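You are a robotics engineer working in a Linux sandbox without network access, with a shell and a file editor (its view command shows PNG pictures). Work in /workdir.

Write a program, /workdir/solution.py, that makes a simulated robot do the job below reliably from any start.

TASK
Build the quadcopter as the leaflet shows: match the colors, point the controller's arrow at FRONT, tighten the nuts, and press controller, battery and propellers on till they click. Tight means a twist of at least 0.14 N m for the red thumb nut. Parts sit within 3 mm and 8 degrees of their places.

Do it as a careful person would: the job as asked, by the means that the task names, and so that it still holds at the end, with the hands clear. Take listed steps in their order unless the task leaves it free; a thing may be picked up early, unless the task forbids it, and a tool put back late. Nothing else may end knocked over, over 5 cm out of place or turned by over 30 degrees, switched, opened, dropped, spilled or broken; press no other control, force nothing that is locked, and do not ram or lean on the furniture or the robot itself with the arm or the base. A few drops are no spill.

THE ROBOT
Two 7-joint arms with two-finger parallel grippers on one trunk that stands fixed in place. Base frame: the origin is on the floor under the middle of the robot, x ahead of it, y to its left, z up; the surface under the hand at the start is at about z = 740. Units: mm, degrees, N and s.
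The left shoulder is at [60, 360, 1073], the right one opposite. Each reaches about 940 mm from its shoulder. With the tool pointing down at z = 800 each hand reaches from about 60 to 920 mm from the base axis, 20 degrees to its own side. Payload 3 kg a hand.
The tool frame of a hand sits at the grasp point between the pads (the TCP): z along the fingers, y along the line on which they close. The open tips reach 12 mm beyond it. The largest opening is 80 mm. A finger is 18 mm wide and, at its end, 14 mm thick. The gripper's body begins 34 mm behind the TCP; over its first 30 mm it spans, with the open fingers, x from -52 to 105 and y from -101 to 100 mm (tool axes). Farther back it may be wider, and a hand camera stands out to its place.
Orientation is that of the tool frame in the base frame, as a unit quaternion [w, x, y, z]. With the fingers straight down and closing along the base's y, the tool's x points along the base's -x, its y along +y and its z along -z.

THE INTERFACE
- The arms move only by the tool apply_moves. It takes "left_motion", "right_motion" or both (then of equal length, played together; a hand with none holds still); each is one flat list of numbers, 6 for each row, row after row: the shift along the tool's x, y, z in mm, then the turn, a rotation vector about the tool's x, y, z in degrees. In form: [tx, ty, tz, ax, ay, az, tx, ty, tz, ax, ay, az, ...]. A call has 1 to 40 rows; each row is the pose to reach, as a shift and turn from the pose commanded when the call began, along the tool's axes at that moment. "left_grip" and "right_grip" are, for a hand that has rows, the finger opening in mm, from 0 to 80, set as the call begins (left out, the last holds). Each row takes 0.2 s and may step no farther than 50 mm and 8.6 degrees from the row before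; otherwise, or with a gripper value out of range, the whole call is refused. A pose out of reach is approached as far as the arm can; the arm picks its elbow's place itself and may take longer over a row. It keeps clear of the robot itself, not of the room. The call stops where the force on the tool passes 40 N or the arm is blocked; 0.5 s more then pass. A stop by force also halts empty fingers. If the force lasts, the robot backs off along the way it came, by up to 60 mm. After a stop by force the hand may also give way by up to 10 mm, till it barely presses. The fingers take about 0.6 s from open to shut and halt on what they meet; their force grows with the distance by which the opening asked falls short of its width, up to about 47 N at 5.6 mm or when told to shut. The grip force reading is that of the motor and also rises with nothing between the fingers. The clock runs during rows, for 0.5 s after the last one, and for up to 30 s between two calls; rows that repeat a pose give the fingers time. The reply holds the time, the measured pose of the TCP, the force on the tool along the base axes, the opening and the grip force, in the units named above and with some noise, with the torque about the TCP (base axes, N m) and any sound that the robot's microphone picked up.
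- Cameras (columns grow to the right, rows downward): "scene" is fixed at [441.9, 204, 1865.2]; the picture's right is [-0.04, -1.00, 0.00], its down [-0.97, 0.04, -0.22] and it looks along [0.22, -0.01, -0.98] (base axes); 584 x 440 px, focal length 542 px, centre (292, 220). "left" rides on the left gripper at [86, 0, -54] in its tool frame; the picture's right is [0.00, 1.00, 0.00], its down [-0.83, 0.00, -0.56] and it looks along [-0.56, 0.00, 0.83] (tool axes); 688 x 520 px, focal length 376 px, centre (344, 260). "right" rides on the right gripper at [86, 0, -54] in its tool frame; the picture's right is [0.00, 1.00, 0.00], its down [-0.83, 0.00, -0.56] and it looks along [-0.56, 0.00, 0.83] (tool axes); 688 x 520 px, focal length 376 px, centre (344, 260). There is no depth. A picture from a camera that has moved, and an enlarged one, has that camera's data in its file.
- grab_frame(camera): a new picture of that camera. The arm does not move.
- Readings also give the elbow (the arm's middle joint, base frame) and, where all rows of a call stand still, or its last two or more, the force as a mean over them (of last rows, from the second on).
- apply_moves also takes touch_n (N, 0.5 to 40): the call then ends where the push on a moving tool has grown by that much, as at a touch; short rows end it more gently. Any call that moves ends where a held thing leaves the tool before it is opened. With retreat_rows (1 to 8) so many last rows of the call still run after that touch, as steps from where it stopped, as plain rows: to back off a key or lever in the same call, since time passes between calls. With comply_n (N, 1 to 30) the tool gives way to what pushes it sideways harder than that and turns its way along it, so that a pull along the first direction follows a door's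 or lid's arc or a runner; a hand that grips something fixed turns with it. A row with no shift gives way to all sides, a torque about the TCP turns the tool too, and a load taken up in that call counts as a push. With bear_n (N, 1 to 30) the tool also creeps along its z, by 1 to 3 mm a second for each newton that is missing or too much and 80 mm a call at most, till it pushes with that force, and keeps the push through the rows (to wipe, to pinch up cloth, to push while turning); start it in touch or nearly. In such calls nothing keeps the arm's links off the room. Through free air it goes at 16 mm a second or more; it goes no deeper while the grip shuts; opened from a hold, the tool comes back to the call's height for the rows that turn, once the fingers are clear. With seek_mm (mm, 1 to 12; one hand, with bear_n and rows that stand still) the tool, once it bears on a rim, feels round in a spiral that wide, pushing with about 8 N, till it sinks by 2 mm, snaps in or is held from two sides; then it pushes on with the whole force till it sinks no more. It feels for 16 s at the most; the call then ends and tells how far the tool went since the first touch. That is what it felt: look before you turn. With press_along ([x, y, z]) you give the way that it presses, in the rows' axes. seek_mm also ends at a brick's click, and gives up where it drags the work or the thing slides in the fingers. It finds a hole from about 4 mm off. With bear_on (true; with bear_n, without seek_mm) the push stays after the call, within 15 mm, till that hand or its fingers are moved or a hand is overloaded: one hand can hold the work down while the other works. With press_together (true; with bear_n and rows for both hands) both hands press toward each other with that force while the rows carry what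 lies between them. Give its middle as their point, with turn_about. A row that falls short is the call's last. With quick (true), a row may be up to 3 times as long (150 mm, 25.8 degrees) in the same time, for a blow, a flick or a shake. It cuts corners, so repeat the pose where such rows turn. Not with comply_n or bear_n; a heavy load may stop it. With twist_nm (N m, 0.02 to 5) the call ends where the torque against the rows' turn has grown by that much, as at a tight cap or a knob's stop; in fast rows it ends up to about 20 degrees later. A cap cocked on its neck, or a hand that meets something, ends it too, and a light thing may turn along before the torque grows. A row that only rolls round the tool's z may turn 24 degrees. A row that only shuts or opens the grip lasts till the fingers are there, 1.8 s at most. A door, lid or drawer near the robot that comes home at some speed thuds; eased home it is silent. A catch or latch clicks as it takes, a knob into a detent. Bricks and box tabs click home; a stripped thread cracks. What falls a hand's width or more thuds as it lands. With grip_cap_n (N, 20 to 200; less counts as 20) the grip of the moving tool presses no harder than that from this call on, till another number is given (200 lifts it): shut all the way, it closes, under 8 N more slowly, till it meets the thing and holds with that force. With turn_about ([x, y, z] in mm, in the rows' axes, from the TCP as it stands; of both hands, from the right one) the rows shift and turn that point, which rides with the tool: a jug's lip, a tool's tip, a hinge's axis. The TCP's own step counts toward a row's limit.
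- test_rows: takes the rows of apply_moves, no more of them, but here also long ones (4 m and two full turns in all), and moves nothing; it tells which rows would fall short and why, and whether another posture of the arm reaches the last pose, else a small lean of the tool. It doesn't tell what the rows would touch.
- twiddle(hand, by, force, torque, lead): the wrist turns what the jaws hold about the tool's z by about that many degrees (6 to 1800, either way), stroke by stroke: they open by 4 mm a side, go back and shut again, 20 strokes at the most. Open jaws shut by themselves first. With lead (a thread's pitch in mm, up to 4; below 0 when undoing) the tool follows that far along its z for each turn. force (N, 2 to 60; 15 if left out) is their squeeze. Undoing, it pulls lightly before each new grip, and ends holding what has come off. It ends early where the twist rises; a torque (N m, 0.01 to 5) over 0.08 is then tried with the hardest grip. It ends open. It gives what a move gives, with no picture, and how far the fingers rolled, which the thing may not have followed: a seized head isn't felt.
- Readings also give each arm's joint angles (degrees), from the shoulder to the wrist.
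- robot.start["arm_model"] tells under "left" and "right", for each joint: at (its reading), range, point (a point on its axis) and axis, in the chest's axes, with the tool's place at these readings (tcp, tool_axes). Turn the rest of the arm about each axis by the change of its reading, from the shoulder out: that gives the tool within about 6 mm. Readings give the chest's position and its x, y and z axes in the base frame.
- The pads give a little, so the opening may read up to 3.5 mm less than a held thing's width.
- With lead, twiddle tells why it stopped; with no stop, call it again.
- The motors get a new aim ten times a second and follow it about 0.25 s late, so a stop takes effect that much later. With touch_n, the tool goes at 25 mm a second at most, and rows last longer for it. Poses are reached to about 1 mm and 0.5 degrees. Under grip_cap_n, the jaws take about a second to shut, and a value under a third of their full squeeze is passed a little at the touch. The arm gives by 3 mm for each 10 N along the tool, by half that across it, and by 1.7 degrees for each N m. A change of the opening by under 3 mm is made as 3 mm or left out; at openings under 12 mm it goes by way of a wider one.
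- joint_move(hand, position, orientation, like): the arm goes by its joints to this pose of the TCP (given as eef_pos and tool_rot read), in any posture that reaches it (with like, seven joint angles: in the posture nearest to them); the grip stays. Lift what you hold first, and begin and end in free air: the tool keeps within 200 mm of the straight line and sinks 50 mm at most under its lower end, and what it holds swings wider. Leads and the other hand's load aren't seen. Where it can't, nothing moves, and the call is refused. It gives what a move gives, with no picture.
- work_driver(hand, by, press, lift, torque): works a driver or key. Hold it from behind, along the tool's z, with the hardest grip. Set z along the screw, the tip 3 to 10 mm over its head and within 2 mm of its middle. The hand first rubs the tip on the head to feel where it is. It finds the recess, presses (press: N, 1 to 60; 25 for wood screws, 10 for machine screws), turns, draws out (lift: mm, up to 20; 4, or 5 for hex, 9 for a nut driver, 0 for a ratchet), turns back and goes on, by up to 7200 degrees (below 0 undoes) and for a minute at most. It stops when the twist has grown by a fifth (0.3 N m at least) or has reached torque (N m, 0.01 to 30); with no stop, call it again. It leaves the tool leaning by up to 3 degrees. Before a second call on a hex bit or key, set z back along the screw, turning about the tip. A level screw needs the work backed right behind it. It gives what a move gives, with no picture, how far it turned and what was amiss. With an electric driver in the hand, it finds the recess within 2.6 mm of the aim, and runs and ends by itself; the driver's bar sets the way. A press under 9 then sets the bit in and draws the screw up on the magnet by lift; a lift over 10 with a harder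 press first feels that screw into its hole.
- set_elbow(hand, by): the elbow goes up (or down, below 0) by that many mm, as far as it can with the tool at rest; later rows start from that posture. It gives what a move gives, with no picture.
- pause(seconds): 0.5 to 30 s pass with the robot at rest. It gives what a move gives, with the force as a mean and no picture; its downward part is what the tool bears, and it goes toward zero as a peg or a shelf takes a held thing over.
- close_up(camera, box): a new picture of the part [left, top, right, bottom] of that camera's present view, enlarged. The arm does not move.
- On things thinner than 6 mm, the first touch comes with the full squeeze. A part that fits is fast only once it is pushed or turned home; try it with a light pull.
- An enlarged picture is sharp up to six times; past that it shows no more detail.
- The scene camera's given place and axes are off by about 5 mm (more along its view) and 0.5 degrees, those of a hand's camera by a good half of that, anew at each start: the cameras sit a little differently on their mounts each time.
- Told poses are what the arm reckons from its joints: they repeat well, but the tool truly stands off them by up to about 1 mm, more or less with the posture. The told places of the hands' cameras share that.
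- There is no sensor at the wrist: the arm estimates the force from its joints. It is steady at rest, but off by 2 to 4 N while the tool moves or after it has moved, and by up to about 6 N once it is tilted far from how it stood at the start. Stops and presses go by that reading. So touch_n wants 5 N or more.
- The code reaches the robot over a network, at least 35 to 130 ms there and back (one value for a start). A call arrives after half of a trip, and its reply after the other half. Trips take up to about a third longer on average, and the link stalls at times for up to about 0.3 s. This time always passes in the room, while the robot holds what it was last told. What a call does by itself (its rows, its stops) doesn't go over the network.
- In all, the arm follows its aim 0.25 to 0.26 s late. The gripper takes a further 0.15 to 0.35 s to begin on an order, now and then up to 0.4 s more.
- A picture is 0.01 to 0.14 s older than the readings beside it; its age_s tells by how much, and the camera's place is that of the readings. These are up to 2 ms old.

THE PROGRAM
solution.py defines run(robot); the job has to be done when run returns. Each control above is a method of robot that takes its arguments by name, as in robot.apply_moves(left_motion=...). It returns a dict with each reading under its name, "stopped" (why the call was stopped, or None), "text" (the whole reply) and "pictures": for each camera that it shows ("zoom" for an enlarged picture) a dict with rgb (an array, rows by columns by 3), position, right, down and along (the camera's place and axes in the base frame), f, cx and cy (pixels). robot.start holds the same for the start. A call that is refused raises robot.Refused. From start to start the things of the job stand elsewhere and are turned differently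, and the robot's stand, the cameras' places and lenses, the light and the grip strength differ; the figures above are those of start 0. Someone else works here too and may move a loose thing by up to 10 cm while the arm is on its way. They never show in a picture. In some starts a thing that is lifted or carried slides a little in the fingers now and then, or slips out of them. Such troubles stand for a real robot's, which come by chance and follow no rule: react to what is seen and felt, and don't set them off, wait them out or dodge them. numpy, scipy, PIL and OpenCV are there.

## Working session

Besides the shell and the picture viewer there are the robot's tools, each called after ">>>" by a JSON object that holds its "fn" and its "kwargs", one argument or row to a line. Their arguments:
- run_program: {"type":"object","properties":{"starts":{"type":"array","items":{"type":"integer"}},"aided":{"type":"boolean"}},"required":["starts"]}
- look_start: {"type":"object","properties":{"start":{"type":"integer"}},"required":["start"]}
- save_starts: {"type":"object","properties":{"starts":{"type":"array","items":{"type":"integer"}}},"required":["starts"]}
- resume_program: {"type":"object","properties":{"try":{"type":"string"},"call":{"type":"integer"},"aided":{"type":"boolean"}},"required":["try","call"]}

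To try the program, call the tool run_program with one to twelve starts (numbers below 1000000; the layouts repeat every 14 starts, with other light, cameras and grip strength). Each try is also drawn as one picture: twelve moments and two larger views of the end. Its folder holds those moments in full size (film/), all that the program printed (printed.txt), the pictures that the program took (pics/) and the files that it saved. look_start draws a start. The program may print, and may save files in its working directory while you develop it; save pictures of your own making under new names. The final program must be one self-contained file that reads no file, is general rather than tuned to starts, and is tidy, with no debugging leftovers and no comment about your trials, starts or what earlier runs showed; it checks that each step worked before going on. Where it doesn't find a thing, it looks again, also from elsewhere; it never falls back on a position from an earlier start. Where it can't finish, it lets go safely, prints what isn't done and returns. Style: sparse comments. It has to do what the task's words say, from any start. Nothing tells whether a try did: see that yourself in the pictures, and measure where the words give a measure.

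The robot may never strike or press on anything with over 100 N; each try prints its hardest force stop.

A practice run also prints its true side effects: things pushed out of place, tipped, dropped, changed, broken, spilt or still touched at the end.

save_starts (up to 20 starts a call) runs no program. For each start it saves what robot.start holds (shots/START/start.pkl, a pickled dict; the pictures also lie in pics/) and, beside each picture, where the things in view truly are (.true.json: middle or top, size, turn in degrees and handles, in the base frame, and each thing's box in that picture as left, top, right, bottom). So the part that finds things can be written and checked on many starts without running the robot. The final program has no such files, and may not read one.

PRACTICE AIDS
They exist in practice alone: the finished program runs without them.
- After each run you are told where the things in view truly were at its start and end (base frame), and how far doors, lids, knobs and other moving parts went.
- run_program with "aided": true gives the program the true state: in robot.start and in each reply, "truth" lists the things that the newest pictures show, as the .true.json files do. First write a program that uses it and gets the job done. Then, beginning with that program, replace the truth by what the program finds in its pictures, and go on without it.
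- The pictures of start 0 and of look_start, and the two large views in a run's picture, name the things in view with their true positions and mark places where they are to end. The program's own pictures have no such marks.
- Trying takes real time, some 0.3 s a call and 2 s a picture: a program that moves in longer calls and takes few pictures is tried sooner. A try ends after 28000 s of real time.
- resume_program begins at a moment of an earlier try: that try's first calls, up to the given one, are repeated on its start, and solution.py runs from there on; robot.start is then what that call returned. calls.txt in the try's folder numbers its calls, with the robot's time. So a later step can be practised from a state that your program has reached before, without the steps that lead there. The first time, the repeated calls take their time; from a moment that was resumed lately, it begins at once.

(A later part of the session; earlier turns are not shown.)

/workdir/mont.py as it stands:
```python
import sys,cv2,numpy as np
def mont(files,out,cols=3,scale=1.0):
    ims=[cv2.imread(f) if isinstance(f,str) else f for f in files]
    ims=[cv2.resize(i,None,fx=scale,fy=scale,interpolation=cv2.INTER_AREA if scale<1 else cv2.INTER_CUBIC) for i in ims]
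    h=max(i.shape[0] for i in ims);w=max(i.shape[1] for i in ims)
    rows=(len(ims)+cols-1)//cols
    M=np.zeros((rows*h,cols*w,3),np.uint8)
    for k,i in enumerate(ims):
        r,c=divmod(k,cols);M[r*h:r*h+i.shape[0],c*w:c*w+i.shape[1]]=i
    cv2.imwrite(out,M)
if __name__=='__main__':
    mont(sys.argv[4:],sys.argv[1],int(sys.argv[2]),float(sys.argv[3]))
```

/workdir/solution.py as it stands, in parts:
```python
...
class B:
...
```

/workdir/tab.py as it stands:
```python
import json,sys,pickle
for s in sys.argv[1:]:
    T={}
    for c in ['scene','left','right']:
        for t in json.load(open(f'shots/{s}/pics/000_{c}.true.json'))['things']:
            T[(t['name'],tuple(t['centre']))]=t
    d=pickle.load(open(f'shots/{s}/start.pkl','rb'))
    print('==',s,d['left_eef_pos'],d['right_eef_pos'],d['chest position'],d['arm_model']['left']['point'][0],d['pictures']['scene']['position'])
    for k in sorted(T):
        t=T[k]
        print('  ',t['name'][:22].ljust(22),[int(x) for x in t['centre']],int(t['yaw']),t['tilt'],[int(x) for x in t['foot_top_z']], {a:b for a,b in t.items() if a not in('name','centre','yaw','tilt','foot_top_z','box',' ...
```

>>> {"fn": "run_program", "kwargs": {
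  "starts": [0]
}}

```text
start 0: the program ran to its end; ended at 93 s after 103 calls; force stops 0; side effects: none; picture: runs/005_start0/film.png
truly, at the start (base frame, mm): quadcopter belly plate middle [681.0, 82.0, 773.0], turned -47.0 degrees; orange motor arm middle [667.0, 586.0, 763.0], turned 41.0 degrees; deck spacer middle [677.0, 394.0, 758.0], turned 132.0 degrees; blue motor arm middle [768.0, 464.0, 777.0], turned 0.0 degrees; deck spacer middle [818.0, 499.0, 758.0], turned -89.0 degrees; orange motor arm middle [825.0, 306.0, 758.0], turned 83.0 degrees; deck spacer middle [678.0, 449.0, 758.0], turned -27.0 degrees; blue motor arm middle [768.0, 406.0, 777.0], turned 0.0 degrees; deck spacer middle [611.0, 441.0, 758.0], turned 149.0 degrees; battery deck middle [643.0, -93.0, 754.0], turned -109.0 degrees; orange propeller middle [762.0, -155.0, 757.0], turned -2.0 degrees; red thumb nut middle [655.0, -241.0, 758.0], turned -92.0 degrees; blue propeller middle [764.0, -97.0, 757.0], turned -2.0 degrees; red thumb nut middle [653.0, -291.0, 758.0], turned -92.0 degrees; orange propeller middle [760.0, -213.0, 757.0], turned -2.0 degrees; red thumb nut middle [601.0, -239.0, 758.0], turned -92.0 degrees
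truly, at the end (base frame, mm): quadcopter belly plate middle [681.0, 82.0, 773.0], turned -47.0 degrees; orange motor arm middle [667.0, 586.0, 763.0], turned 41.0 degrees; deck spacer middle [677.0, 394.0, 758.0], turned 132.0 degrees; blue motor arm middle [768.0, 464.0, 777.0], turned 0.0 degrees; deck spacer middle [818.0, 499.0, 758.0], turned -89.0 degrees; orange motor arm middle [825.0, 306.0, 758.0], turned 83.0 degrees; deck spacer middle [678.0, 449.0, 758.0], turned -27.0 degrees; blue motor arm middle [768.0, 406.0, 777.0], turned 0.0 degrees; deck spacer middle [611.0, 441.0, 758.0], turned 149.0 degrees; battery deck middle [643.0, -93.0, 754.0], turned -109.0 degrees; orange propeller middle [762.0, -155.0, 757.0], turned -2.0 degrees; red thumb nut middle [655.0, -241.0, 758.0], turned -92.0 degrees; blue propeller middle [764.0, -97.0, 757.0], turned -2.0 degrees; orange propeller middle [760.0, -213.0, 757.0], turned -2.0 degrees; red thumb nut middle [601.0, -239.0, 758.0], turned -92.0 degrees; blue propeller middle [758.0, -271.0, 757.0], turned -2.0 degrees
113.3, 3.8, 118.6]
go right [ 774.7 -213.   909.1] err [-8.2 -1.1 -1.5] [ 0.02 -1.85  0.11] None 42.9 [2.9, 69.6, 24.1, 31.3, -17.0, 103.0, 15.4]
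go right [ 696.7 -213.   896.1] err [-0.7 -0.4  0.1] [ 0.12  0.04 -0.11] None 45.2 [-14.2, 31.5, 29.4, 107.8, -24.7, 40.7, 29.2]
go right [ 715.2 -257.8  896.1] err [-0.6 -0.1  0.5] [ 0.03 -0.07 -0.04] None 47.6 [-27.8, 37.2, 40.0, 104.2, -27.8, 44.2, -20.1]
go right [ 760.  -276.3  896.1] err [-0.9 -0.2  0.4] [-0.08  0.25 -0.15] None 50.0 [-29.7, 48.9, 45.6, 88.1, -32.3, 57.4, -67.0]
go right [ 649.2 -213.   862.3] err [-0.9  0.   0.4] [-0.08  0.23 -0.14] None 53.5 [18.6, 24.9, -10.2, 127.5, -50.4, 0.9, 60.7]
go right [ 740.8 -322.1  862.3] err [-0.8 -0.1  0.7] [ 0.05  0.15 -0.34] None 56.7 [-54.6, 65.5, 64.2, 98.1, -38.4, 47.1, -64.0]
go right [627.   82.  923.2] err [ 0.2 -0.2  0.8] [-0.23 -0.11 -0.34] None 60.1 [8.8, 46.5, 39.7, 82.1, -31.6, 62.8, 54.5]
go right [667.7  74.3 931.8] err [-0.2  0.5  0.6] [-0.07  0.01 -0.1 ] None 62.2 [22.2, 67.8, 38.1, 35.7, -31.8, 96.9, 13.6]
go right [654.   35.2 923.2] err [-0.2  0.3  0.2] [ 0.06 -0.1  -0.25] None 64.4 [-2.0, 49.8, 49.0, 83.4, -39.5, 64.8, -6.0]
go right [681.  -12.1 902.4] err [0.  0.  0.8] [ 0.1   0.02 -0.16] None 66.6 [-19.5, 56.4, 59.1, 92.3, -41.1, 50.7, -42.2]
go right [577.4  22.2 880. ] err [-0.1  0.3  0.4] [-0.21  0.01  0.06] None 69.4 [7.9, 29.8, 24.2, 119.0, -63.2, 11.4, 56.4]
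go right [ 520. -200. 1000.] err [-0.7  0.5  0.6] [ 0.16  0.16 -0.16] None 71.9 [-79.9, 26.1, 102.0, 134.2, -31.1, 56.0, -47.8]
go left [ 520.  150. 1000.] err [0.2 1.2 0.5] [0. 0. 0.] None 74.5 [10.3, -2.2, 14.0, 132.2, 0.7, 49.9, 23.9]
go right [ 520. -130. 1020.] err [0.1 1.  1.4] [-0.08  0.12 -0.14] None 75.9 [-75.2, 43.8, 97.6, 137.6, -24.7, 39.7, -51.5]
go right [ 520. -130. 1020.] err [0.6 0.8 0.9] [-0.01  0.04 -0.07] None 77.6 [-76.7, 65.7, 91.0, 142.8, -22.7, 28.1, -63.1]
go left [ 520.  150. 1000.] err [ 0.  -0.1 -0.7] [ 0.11  0.11 -0.11] None 80.2 [10.4, -2.0, 14.1, 132.2, 0.6, 49.8, 24.0]
go left [ 520.  150. 1000.] err [0.  0.2 0.1] [ 0.08  0.24 -0.08] None 84.4 [12.1, -2.0, 12.3, 132.1, 0.5, 50.0, -65.9]
go left [ 520.  150. 1000.] err [0.  0.2 0.1] [ 0.08  0.24 -0.08] None 86.9 [12.1, -2.0, 12.3, 132.1, 0.5, 50.0, -65.9]
go left [ 520.  150. 1000.] err [0.  0.2 0.1] [ 0.08  0.24 -0.08] None 89.4 [12.1, -2.0, 12.3, 132.1, 0.5, 50.0, -65.9]
go left [ 520.  150. 1000.] err [-0.1  0.1  0.1] [-0.06  0.15  0.08] None 92.5 [11.4, -2.1, 13.1, 132.2, 0.7, 49.9, -20.9]
```

```bash
cd /workdir; head -12 runs/005_start0/printed.txt; python3 - <<'E'
import pickle,cv2
from mont import mont
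L=pickle.load(open('runs/005_start0/log.pkl','rb'))
g=lambda t,z=True:[l['pic']['rgb'][...,::-1] for l in L if l['tag']==t and (l['pic']['f']>500)==z]
mont([g('deck')[i] for i in (0,2,5)]+[g('batt')[i] for i in (2,)]+[g('nut')[i] for i in (0,3)]+[g('prop')[i] for i in (0,4,5)],'v/a.png',3,0.9)
mont([g('grip',False)[i] for i in (0,1)]+[g('grip')[i] for i in (0,2)]+[g('own',False)[i] for i in (2,3)],'v/b.png',3,0.9)
E
```

```text
{'stopped': None, 'text': 'left hand would fall short: row 2 (row 2: the arm is stretched; short by 87.0 mm and 0.0 degrees; no clear posture reaches the last pose from here)', 'left hand would fall short': 'row 2 (row 2: the arm is stretched; short by 87.0 mm and 0.0 degrees; no clear posture reaches the last pose from here)', 'pictures': {}} 0.33722472190856934
{'stopped': None, 'text': 'left hand would fall short: row 2 (row 2: joint 2, 7 at its end (1 is at the shoulder); short by 1.0 mm and 9.0 degrees; another posture of the arm reaches the last pose)', 'left hand would fall short': 'row 2 (row 2: joint 2, 7 at its end (1 is at the shoulder); short by 1.0 mm and 9.0 degrees; another posture of the arm reaches the last pose)', 'pictures': {}} 0.35083675384521484
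{'stopped': None, 'text': 'every row is in reach', 'every row is in reach': '', 'pictures': {}} 0.08757305145263672
go left [ 480.  380. 1050.] err [ 0.1 -0.6  0. ] [ 0.    0.   -0.11] None 2.2 [-0.4, -20.6, -2.1, 143.7, -0.9, 56.9, -1.9]
go right [657.7 -93.  906.1] err [-0.  -0.5 -0. ] [-0.02  0.01 -0.11] None 4.1 [17.7, 43.2, 5.2, 76.6, 5.4, 82.7, 20.6]
go right [579.7 -93.  893.1] err [-0.2  0.   0.2] [ 0.12  0.16 -0.11] None 6.1 [25.9, 18.6, 1.6, 124.0, -5.9, 32.3, 32.2]
go right [ 598.2 -137.8  893.1] err [0.4 0.2 0.1] [-0.16  0.1  -0.14] None 8.5 [11.1, 18.7, 11.0, 124.5, -2.5, 31.8, -21.5]
go right [ 643.  -156.3  893.1] err [-0.4 -0.2  0.2] [-0.17 -0.    0.08] None 10.8 [-0.3, 25.5, 19.3, 113.8, -4.1, 40.3, -69.8]
go right [532.2 -93.  859.3] err [ 0.2 -0.3  0.4] [ 0.14 -0.24 -0.08] None 14.4 [78.7, 25.5, -44.7, 143.0, 1.5, -4.0, 39.1]
go right [ 614.3 -200.   859.3] err [ 0.1 -0.6  0.2] [-0.16  0.19 -0.12] None 17.6 [-55.3, 51.3, 63.0, 127.2, -43.7, 24.4, -40.9]
go right [ 654.7 -175.   910.1] err [-0.6  0.3  0.1] [-0.22 -0.23  0.05] None 21.2 [-16.6, 45.4, 42.5, 85.8, -20.3, 82.3, 29.3]
go right [ 576.7 -175.   897.1] err [-0.1 -0.1  0.2] [-0.34  0.04 -0.02] None 23.1 [-27.6, 19.9, 46.6, 130.1, -30.1, 33.9, 41.4]
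```

View /workdir/v/a.png

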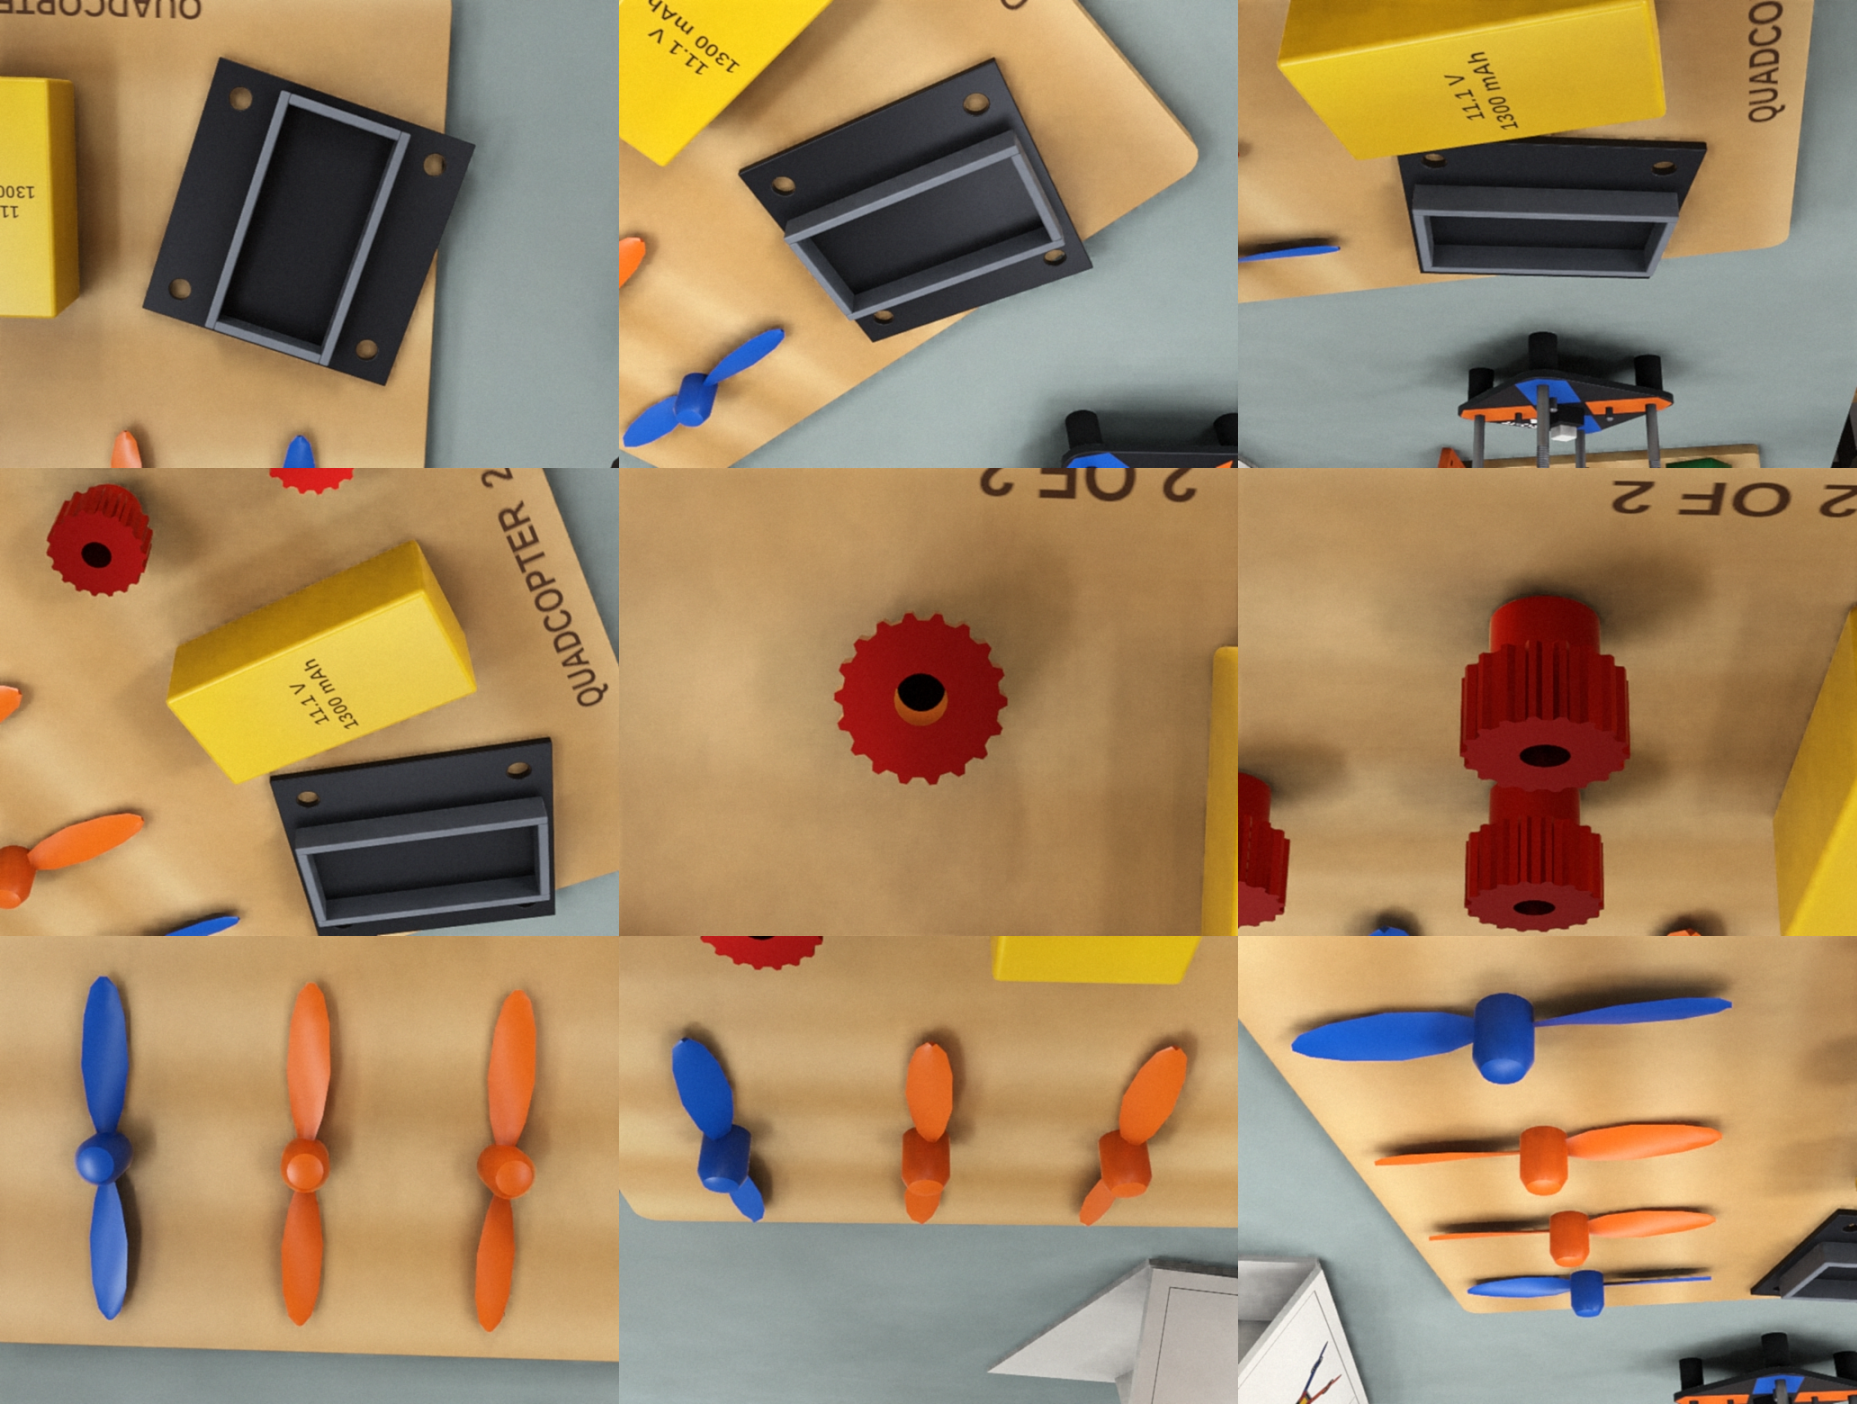

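View /workdir/v/b.png

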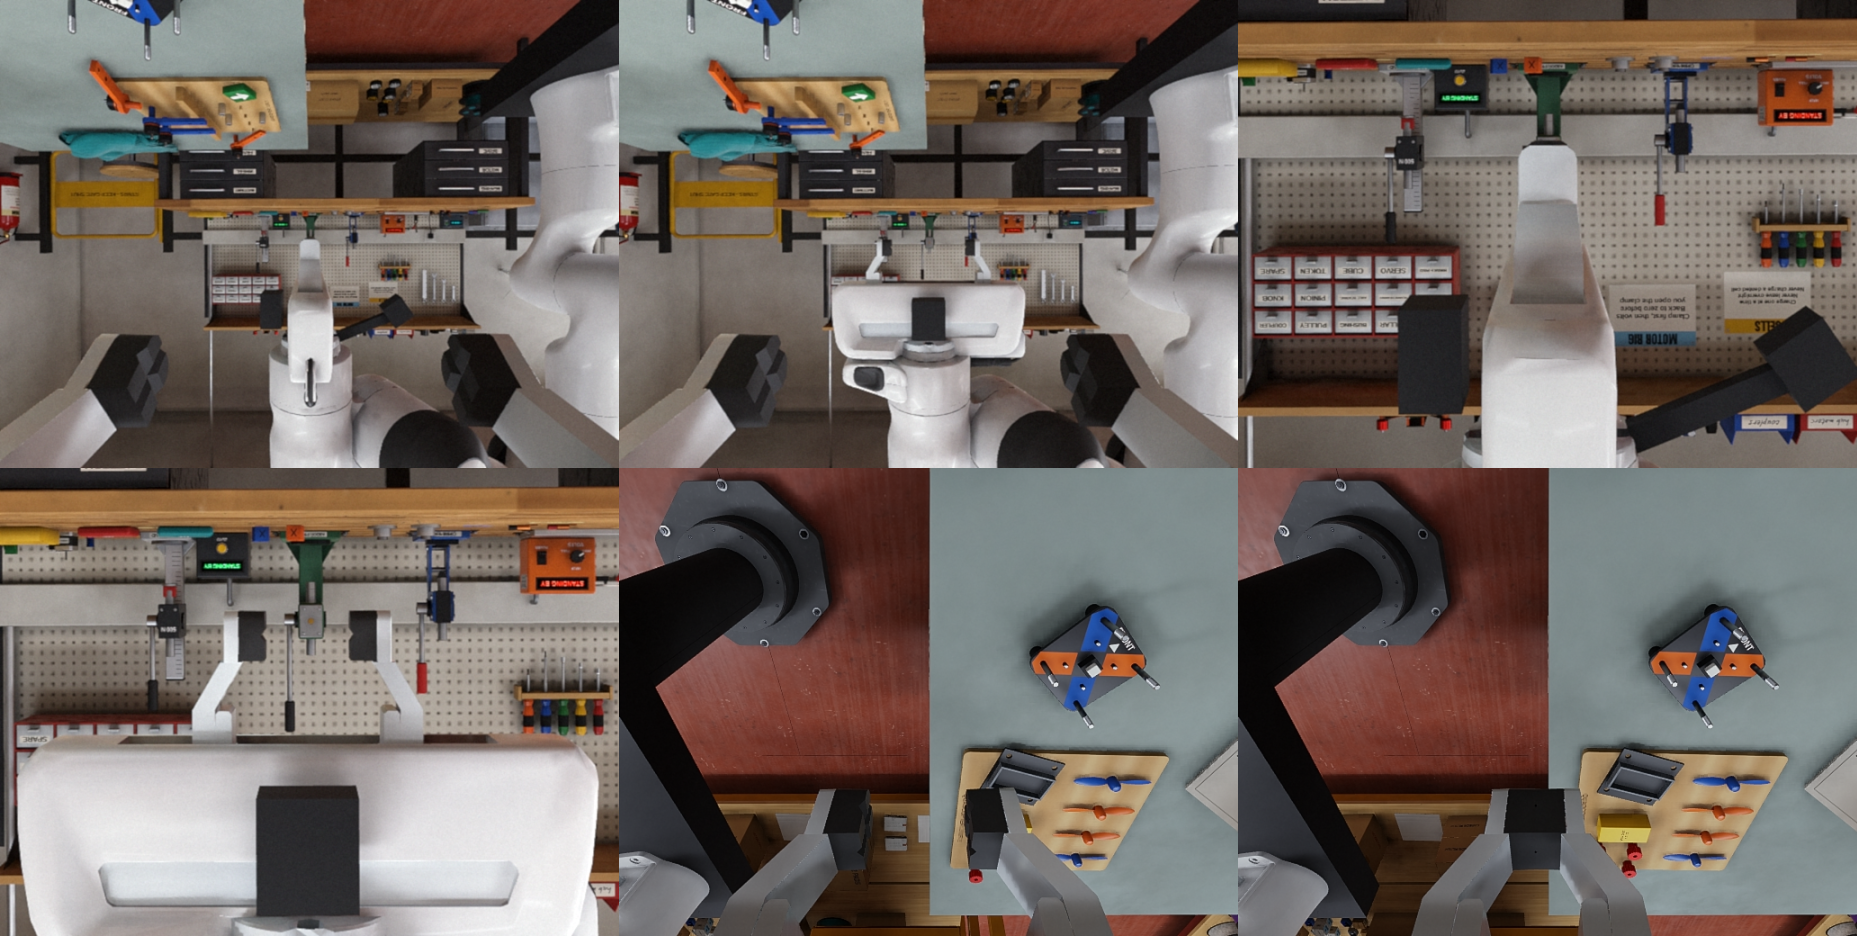

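```bash
cd /workdir
mkdir -p src; cat > src/a_geom.py <<'E'
import itertools

import cv2
import numpy as np
from scipy import ndimage
from scipy.spatial.transform import Rotation

X, Y, Z = np.eye(3)


def unit(v):
    v = np.asarray(v, float)
    return v / np.maximum(np.linalg.norm(v, axis=-1, keepdims=True), 1e-9)


def turn(axis, degrees):
    return Rotation.from_rotvec(unit(axis) * np.radians(degrees)).as_matrix()


def pose(p=(0, 0, 0), R=None):
    T = np.eye(4)
    T[:3, 3] = p
    if R is not None:
        T[:3, :3] = R
    return T


def flat(x=0, y=0, z=0, yaw=0):
    return pose((x, y, z), turn(Z, yaw))


def inverse(T):
    return pose(-T[:3, :3].T @ T[:3, 3], T[:3, :3].T)


def apply(T, P):
    return np.asarray(P, float) @ T[:3, :3].T + T[:3, 3]


def shifted(T, d):
    return pose(T[:3, 3] + d, T[:3, :3])


def twist(d):
    """Pose from a shift in mm and a rotation vector in degrees."""
    return pose(d[:3], Rotation.from_rotvec(np.radians(d[3:])).as_matrix())


def untwist(T):
    return np.r_[T[:3, 3], np.degrees(Rotation.from_matrix(T[:3, :3]).as_rotvec())]


def distance(A, B):
    return float(np.linalg.norm(A[:3, 3] - B[:3, 3]))


def angle(A, B):
    return float(np.linalg.norm(untwist(inverse(A) @ B)[3:]))


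def heading(v):
    return float(np.degrees(np.arctan2(v[1], v[0])))


def tilt(T):
    return float(np.degrees(np.arccos(np.clip(T[2, 2], -1, 1))))


def wrap(a, period=360):
    return (a + period / 2) % period - period / 2


def grid(*axes):
    return np.stack(np.meshgrid(*axes, indexing="ij"), -1).reshape(-1, len(axes)).astype(float)


def circle(n):
    a = (np.arange(n) + 0.5) * 2 * np.pi / n
    return np.c_[np.cos(a), np.sin(a), np.zeros(n)]


E
cat > src/b_shape.py <<'E'
NONE, ORANGE, BLUE, RED, YELLOW, GREEN, WHITE, BLACK, GREY, METAL, HOLE, ROBOT = range(12)


class Shape:
    """A union of convex solids, with points sampled along its edges."""

    def __init__(self):
        self.solids, self.rods, self.lines, self.points = [], [], [], []

    def solid(self, corners, normals, offsets, colour):
        middle = (corners.min(0) + corners.max(0)) / 2
        radius = np.linalg.norm(corners - middle, axis=1).max()
        self.solids.append((normals, offsets, colour, middle, radius))
        self.points.append(corners)

    def line(self, a, b, step=2.0):
        length = np.linalg.norm(b - a)
        n = max(1, int(round(length / step)))
        s = (np.arange(n)[:, None] + 0.5) / n
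        self.lines.append(np.c_[a + s * (b - a), np.tile(unit(b - a), (n, 1))])

    def prism(self, outline, z0, z1, colour, at=np.eye(4), edges=True):
        """Outline counter-clockwise; z0 == z1 makes a painted mark."""
        outline = np.asarray(outline, float)
        painted = z0 == z1
        low, top = (apply(at, np.c_[outline, np.full(len(outline), z)]) for z in (z0, z1 + 0.02 * painted))
        up = at[:3, 2]
        sides = unit(np.cross(np.roll(low, -1, 0) - low, up))
        normals = np.r_[sides, [up, -up]]
        self.solid(np.r_[low, top], normals, (normals * np.r_[low, top[:1], low[:1]]).sum(1), colour)
        for i in range(len(outline) if edges else 0):
            self.line(top[i - 1], top[i])
            if not painted:
                self.line(low[i - 1], low[i])
                if sides[i - 1] @ sides[i] < 0.7:
                    self.line(low[i], top[i])

    def box(self, x0, x1, y0, y1, z0, z1, colour, at=np.eye(4), edges=True):
        self.prism([(x0, y0), (x1, y0), (x1, y1), (x0, y1)], z0, z1, colour, at, edges)

    def rod(self, x, y, z0, z1, r0, colour, r1=None, rims=(0, 1)):
        """An upright cylinder or cone; z0 == z1 makes a painted disc."""
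        r1 = r0 if r1 is None else r1
        ends = np.array([[x, y, z0], [x, y, z1 + 0.02 * (z0 == z1)]], float)
        out = circle(16)
        sides = unit(out + Z * (r0 - r1) / (ends[1, 2] - z0))
        low, top = ends[0] + out * r0 * 0.99, ends[1] + out * r1 * 0.99
        normals = np.r_[sides, [Z, -Z]]
        self.solid(np.r_[low, top], normals, (normals * np.r_[low, top[:1], low[:1]]).sum(1), colour)
        for i in rims if z1 > z0 else (1,):
            r = (r0, r1)[i]
            out = circle(int(np.clip(r * 3.5, 12, 40)))
            self.lines.append(np.c_[ends[i] + out * r, np.cross(Z, out)])
        if z1 - z0 > 1.5:
            self.rods.append((ends, r0, r1))

    def edges(self, eye):
        """Points and tangents of the sharp edges and of the rods' outlines as seen from eye."""
        found = list(self.lines)
        for ends, r0, r1 in self.rods:
            d, height = eye - ends[0], ends[1, 2] - ends[0, 2]
            c = (r0 + (r1 - r0) * d[2] / height) / max(np.hypot(d[0], d[1]), 1e-6)
            if abs(c) < 0.95:
                n = max(2, int(round(height / 1.5)))
                s = (np.arange(n)[:, None] + 0.5) / n
                for a in np.arctan2(d[1], d[0]) + np.array([-1, 1]) * np.arccos(c):
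                    out = np.array([np.cos(a), np.sin(a), 0])
                    low, top = ends[0] + out * r0, ends[1] + out * r1
                    found.append(np.c_[low + s * (top - low), np.tile(unit(top - low), (n, 1))])
        found = np.concatenate(found)
        return found[:, :3], found[:, 3:]


def cast(eye, rays, bodies):
    """Distance, colour and body index of the first hit along each ray; bodies are (shape, pose) pairs."""
    depth = np.full(len(rays), np.inf)
    colour, owner = np.zeros(len(rays), int), np.full(len(rays), -1)
    for k, (shape, T) in enumerate(bodies):
        o, d = apply(inverse(T), eye), rays @ T[:3, :3]
        for normals, offsets, paint, middle, radius in shape.solids:
            m = middle - o
            i = np.flatnonzero(m @ m - (d @ m) ** 2 < radius ** 2)
            if len(i):
                slope = d[i] @ normals.T
                t = (offsets - normals @ o) / np.where(slope == 0, 1e-9, slope)
                enter = np.where(slope < 0, t, -np.inf).max(1)
                leave = np.where(slope >= 0, t, np.inf).min(1)
                hit = (enter < leave) & (enter > 0) & (enter < depth[i])
                depth[i[hit]], colour[i[hit]], owner[i[hit]] = enter[hit], paint, k
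    return depth, colour, owner


def rounded(half_x, half_y, radius, n=4):
    a = np.linspace(0, np.pi / 2, n + 1)
    return [(sx * (half_x - radius) + radius * np.cos(b), sy * (half_y - radius) + radius * np.sin(b))
            for k, (sx, sy) in enumerate([(1, 1), (-1, 1), (-1, -1), (1, -1)]) for b in a + k * np.pi / 2]


E
cat > dev.py <<'E'
import glob,pickle,json,sys,time
def load(upto='z'):
    g={}
    for f in sorted(glob.glob('/workdir/src/*.py')):
        if f.split('/')[-1][0]<=upto: exec(compile(open(f).read(),f,'exec'),g)
    return g
E
python3 - <<'E'
import pickle,numpy as np,cv2
from scipy import ndimage
# colour statistics: table colour per camera and start
for s in range(14):
    d=pickle.load(open(f'shots/{s}/start.pkl','rb'))
    o=[]
    for c in('left','right'):
        p=d['pictures'][c];im=p['rgb'].astype(float)
        v,u=np.mgrid[0:520,0:688]
        r=(u[...,None]+.5-p['cx'])/p['f']*p['right']+(v[...,None]+.5-p['cy'])/p['f']*p['down']+p['along']
        P=p['position']+r*((740-p['position'][2])/r[...,2])[...,None]
        m=(P[...,0]>620)&(P[...,0]<920)&(abs(P[...,1])<600)&(im[...,1]>im[...,0])&(im[...,1]>0.9*im[...,2])&(im[...,1]>70)&(im[...,0]>.7*im[...,1])
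        g=im[...,1]; hp=g-ndimage.median_filter(g,5)
        o.append((np.median(im[m],0),round(float(np.std(hp[ndimage.binary_erosion(m,iterations=5)])),2),p['f'],(p['position']-d[c+'_eef_pos']).round(1)))
    print(s,o)
E
```

```text
0 [(array([137., 151., 152.]), 1.26, 376.0, array([-86.3,  -1.3,  54.1])), (array([143., 154., 152.]), 1.83, 376.0, array([-85.4,  -1.1,  54.3]))]
1 [(array([143., 154., 151.]), 1.6, 376.0, array([-85.3,   0.9,  54.2])), (array([141., 156., 153.]), 1.22, 376.0, array([-85.9,   1.7,  54.4]))]
2 [(array([147., 164., 161.]), 2.11, 376.0, array([-87.6,   0.2,  54.2])), (array([130., 143., 141.]), 2.47, 376.0, array([-87.5,  -0.4,  54.4]))]
3 [(array([182., 203., 202.]), 2.94, 376.0, array([-87.7,   0.3,  54.4])), (array([169., 186., 184.]), 1.83, 376.0, array([-87.8,  -0.8,  54.6]))]
4 [(array([167., 181., 175.]), 2.01, 376.0, array([-85. ,  -0.3,  54.1])), (array([207., 230., 229.]), 0.86, 376.0, array([-84.9,   0.8,  54.1]))]
5 [(array([167., 183., 175.]), 0.9, 376.0, array([-85.3,  -0.2,  54. ])), (array([178., 201., 193.]), 2.94, 376.0, array([-85.3,   0.6,  54.4]))]
6 [(array([166., 177., 175.]), 1.26, 376.0, array([-85.8,   1. ,  54.1])), (array([143., 157., 157.]), 1.53, 376.0, array([-86.3,   1.4,  54.4]))]
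7 [(array([206., 228., 231.]), 1.8, 376.0, array([-87.6,  -0.9,  54.4])), (array([177., 202., 209.]), 1.95, 376.0, array([-86.4,  -1.5,  54.4]))]
8 [(array([150., 168., 165.]), 1.29, 376.0, array([-84.8,   0.4,  54.3])), (array([167., 190., 186.]), 0.76, 376.0, array([-85.5,   1.3,  54.2]))]
9 [(array([145., 159., 163.]), 1.93, 376.0, array([-85.4,   0.8,  54.2])), (array([124., 143., 149.]), 1.89, 376.0, array([-85.9,   1.3,  54.4]))]
10 [(array([162., 174., 166.]), 2.09, 376.0, array([-86.1,   1.6,  54.1])), (array([168., 198., 194.]), 1.89, 376.0, array([-87.1,   1. ,  54.4]))]
11 [(array([126., 149., 155.]), 1.86, 376.0, array([-85.2,   0.6,  54. ])), (array([152., 168., 167.]), 0.91, 376.0, array([-85.7,   1. ,  54.2]))]
12 [(array([157., 176., 166.]), 2.4, 376.0, array([-87.4,  -0.2,  54.4])), (array([160., 180., 174.]), 2.57, 376.0, array([-87. ,  -1.2,  54.4]))]
13 [(array([121., 139., 138.]), 2.12, 376.0, array([-87.4,   0.8,  54. ])), (array([132., 148., 147.]), 2.7, 376.0, array([-87.5,  -0.5,  54.4]))]
```

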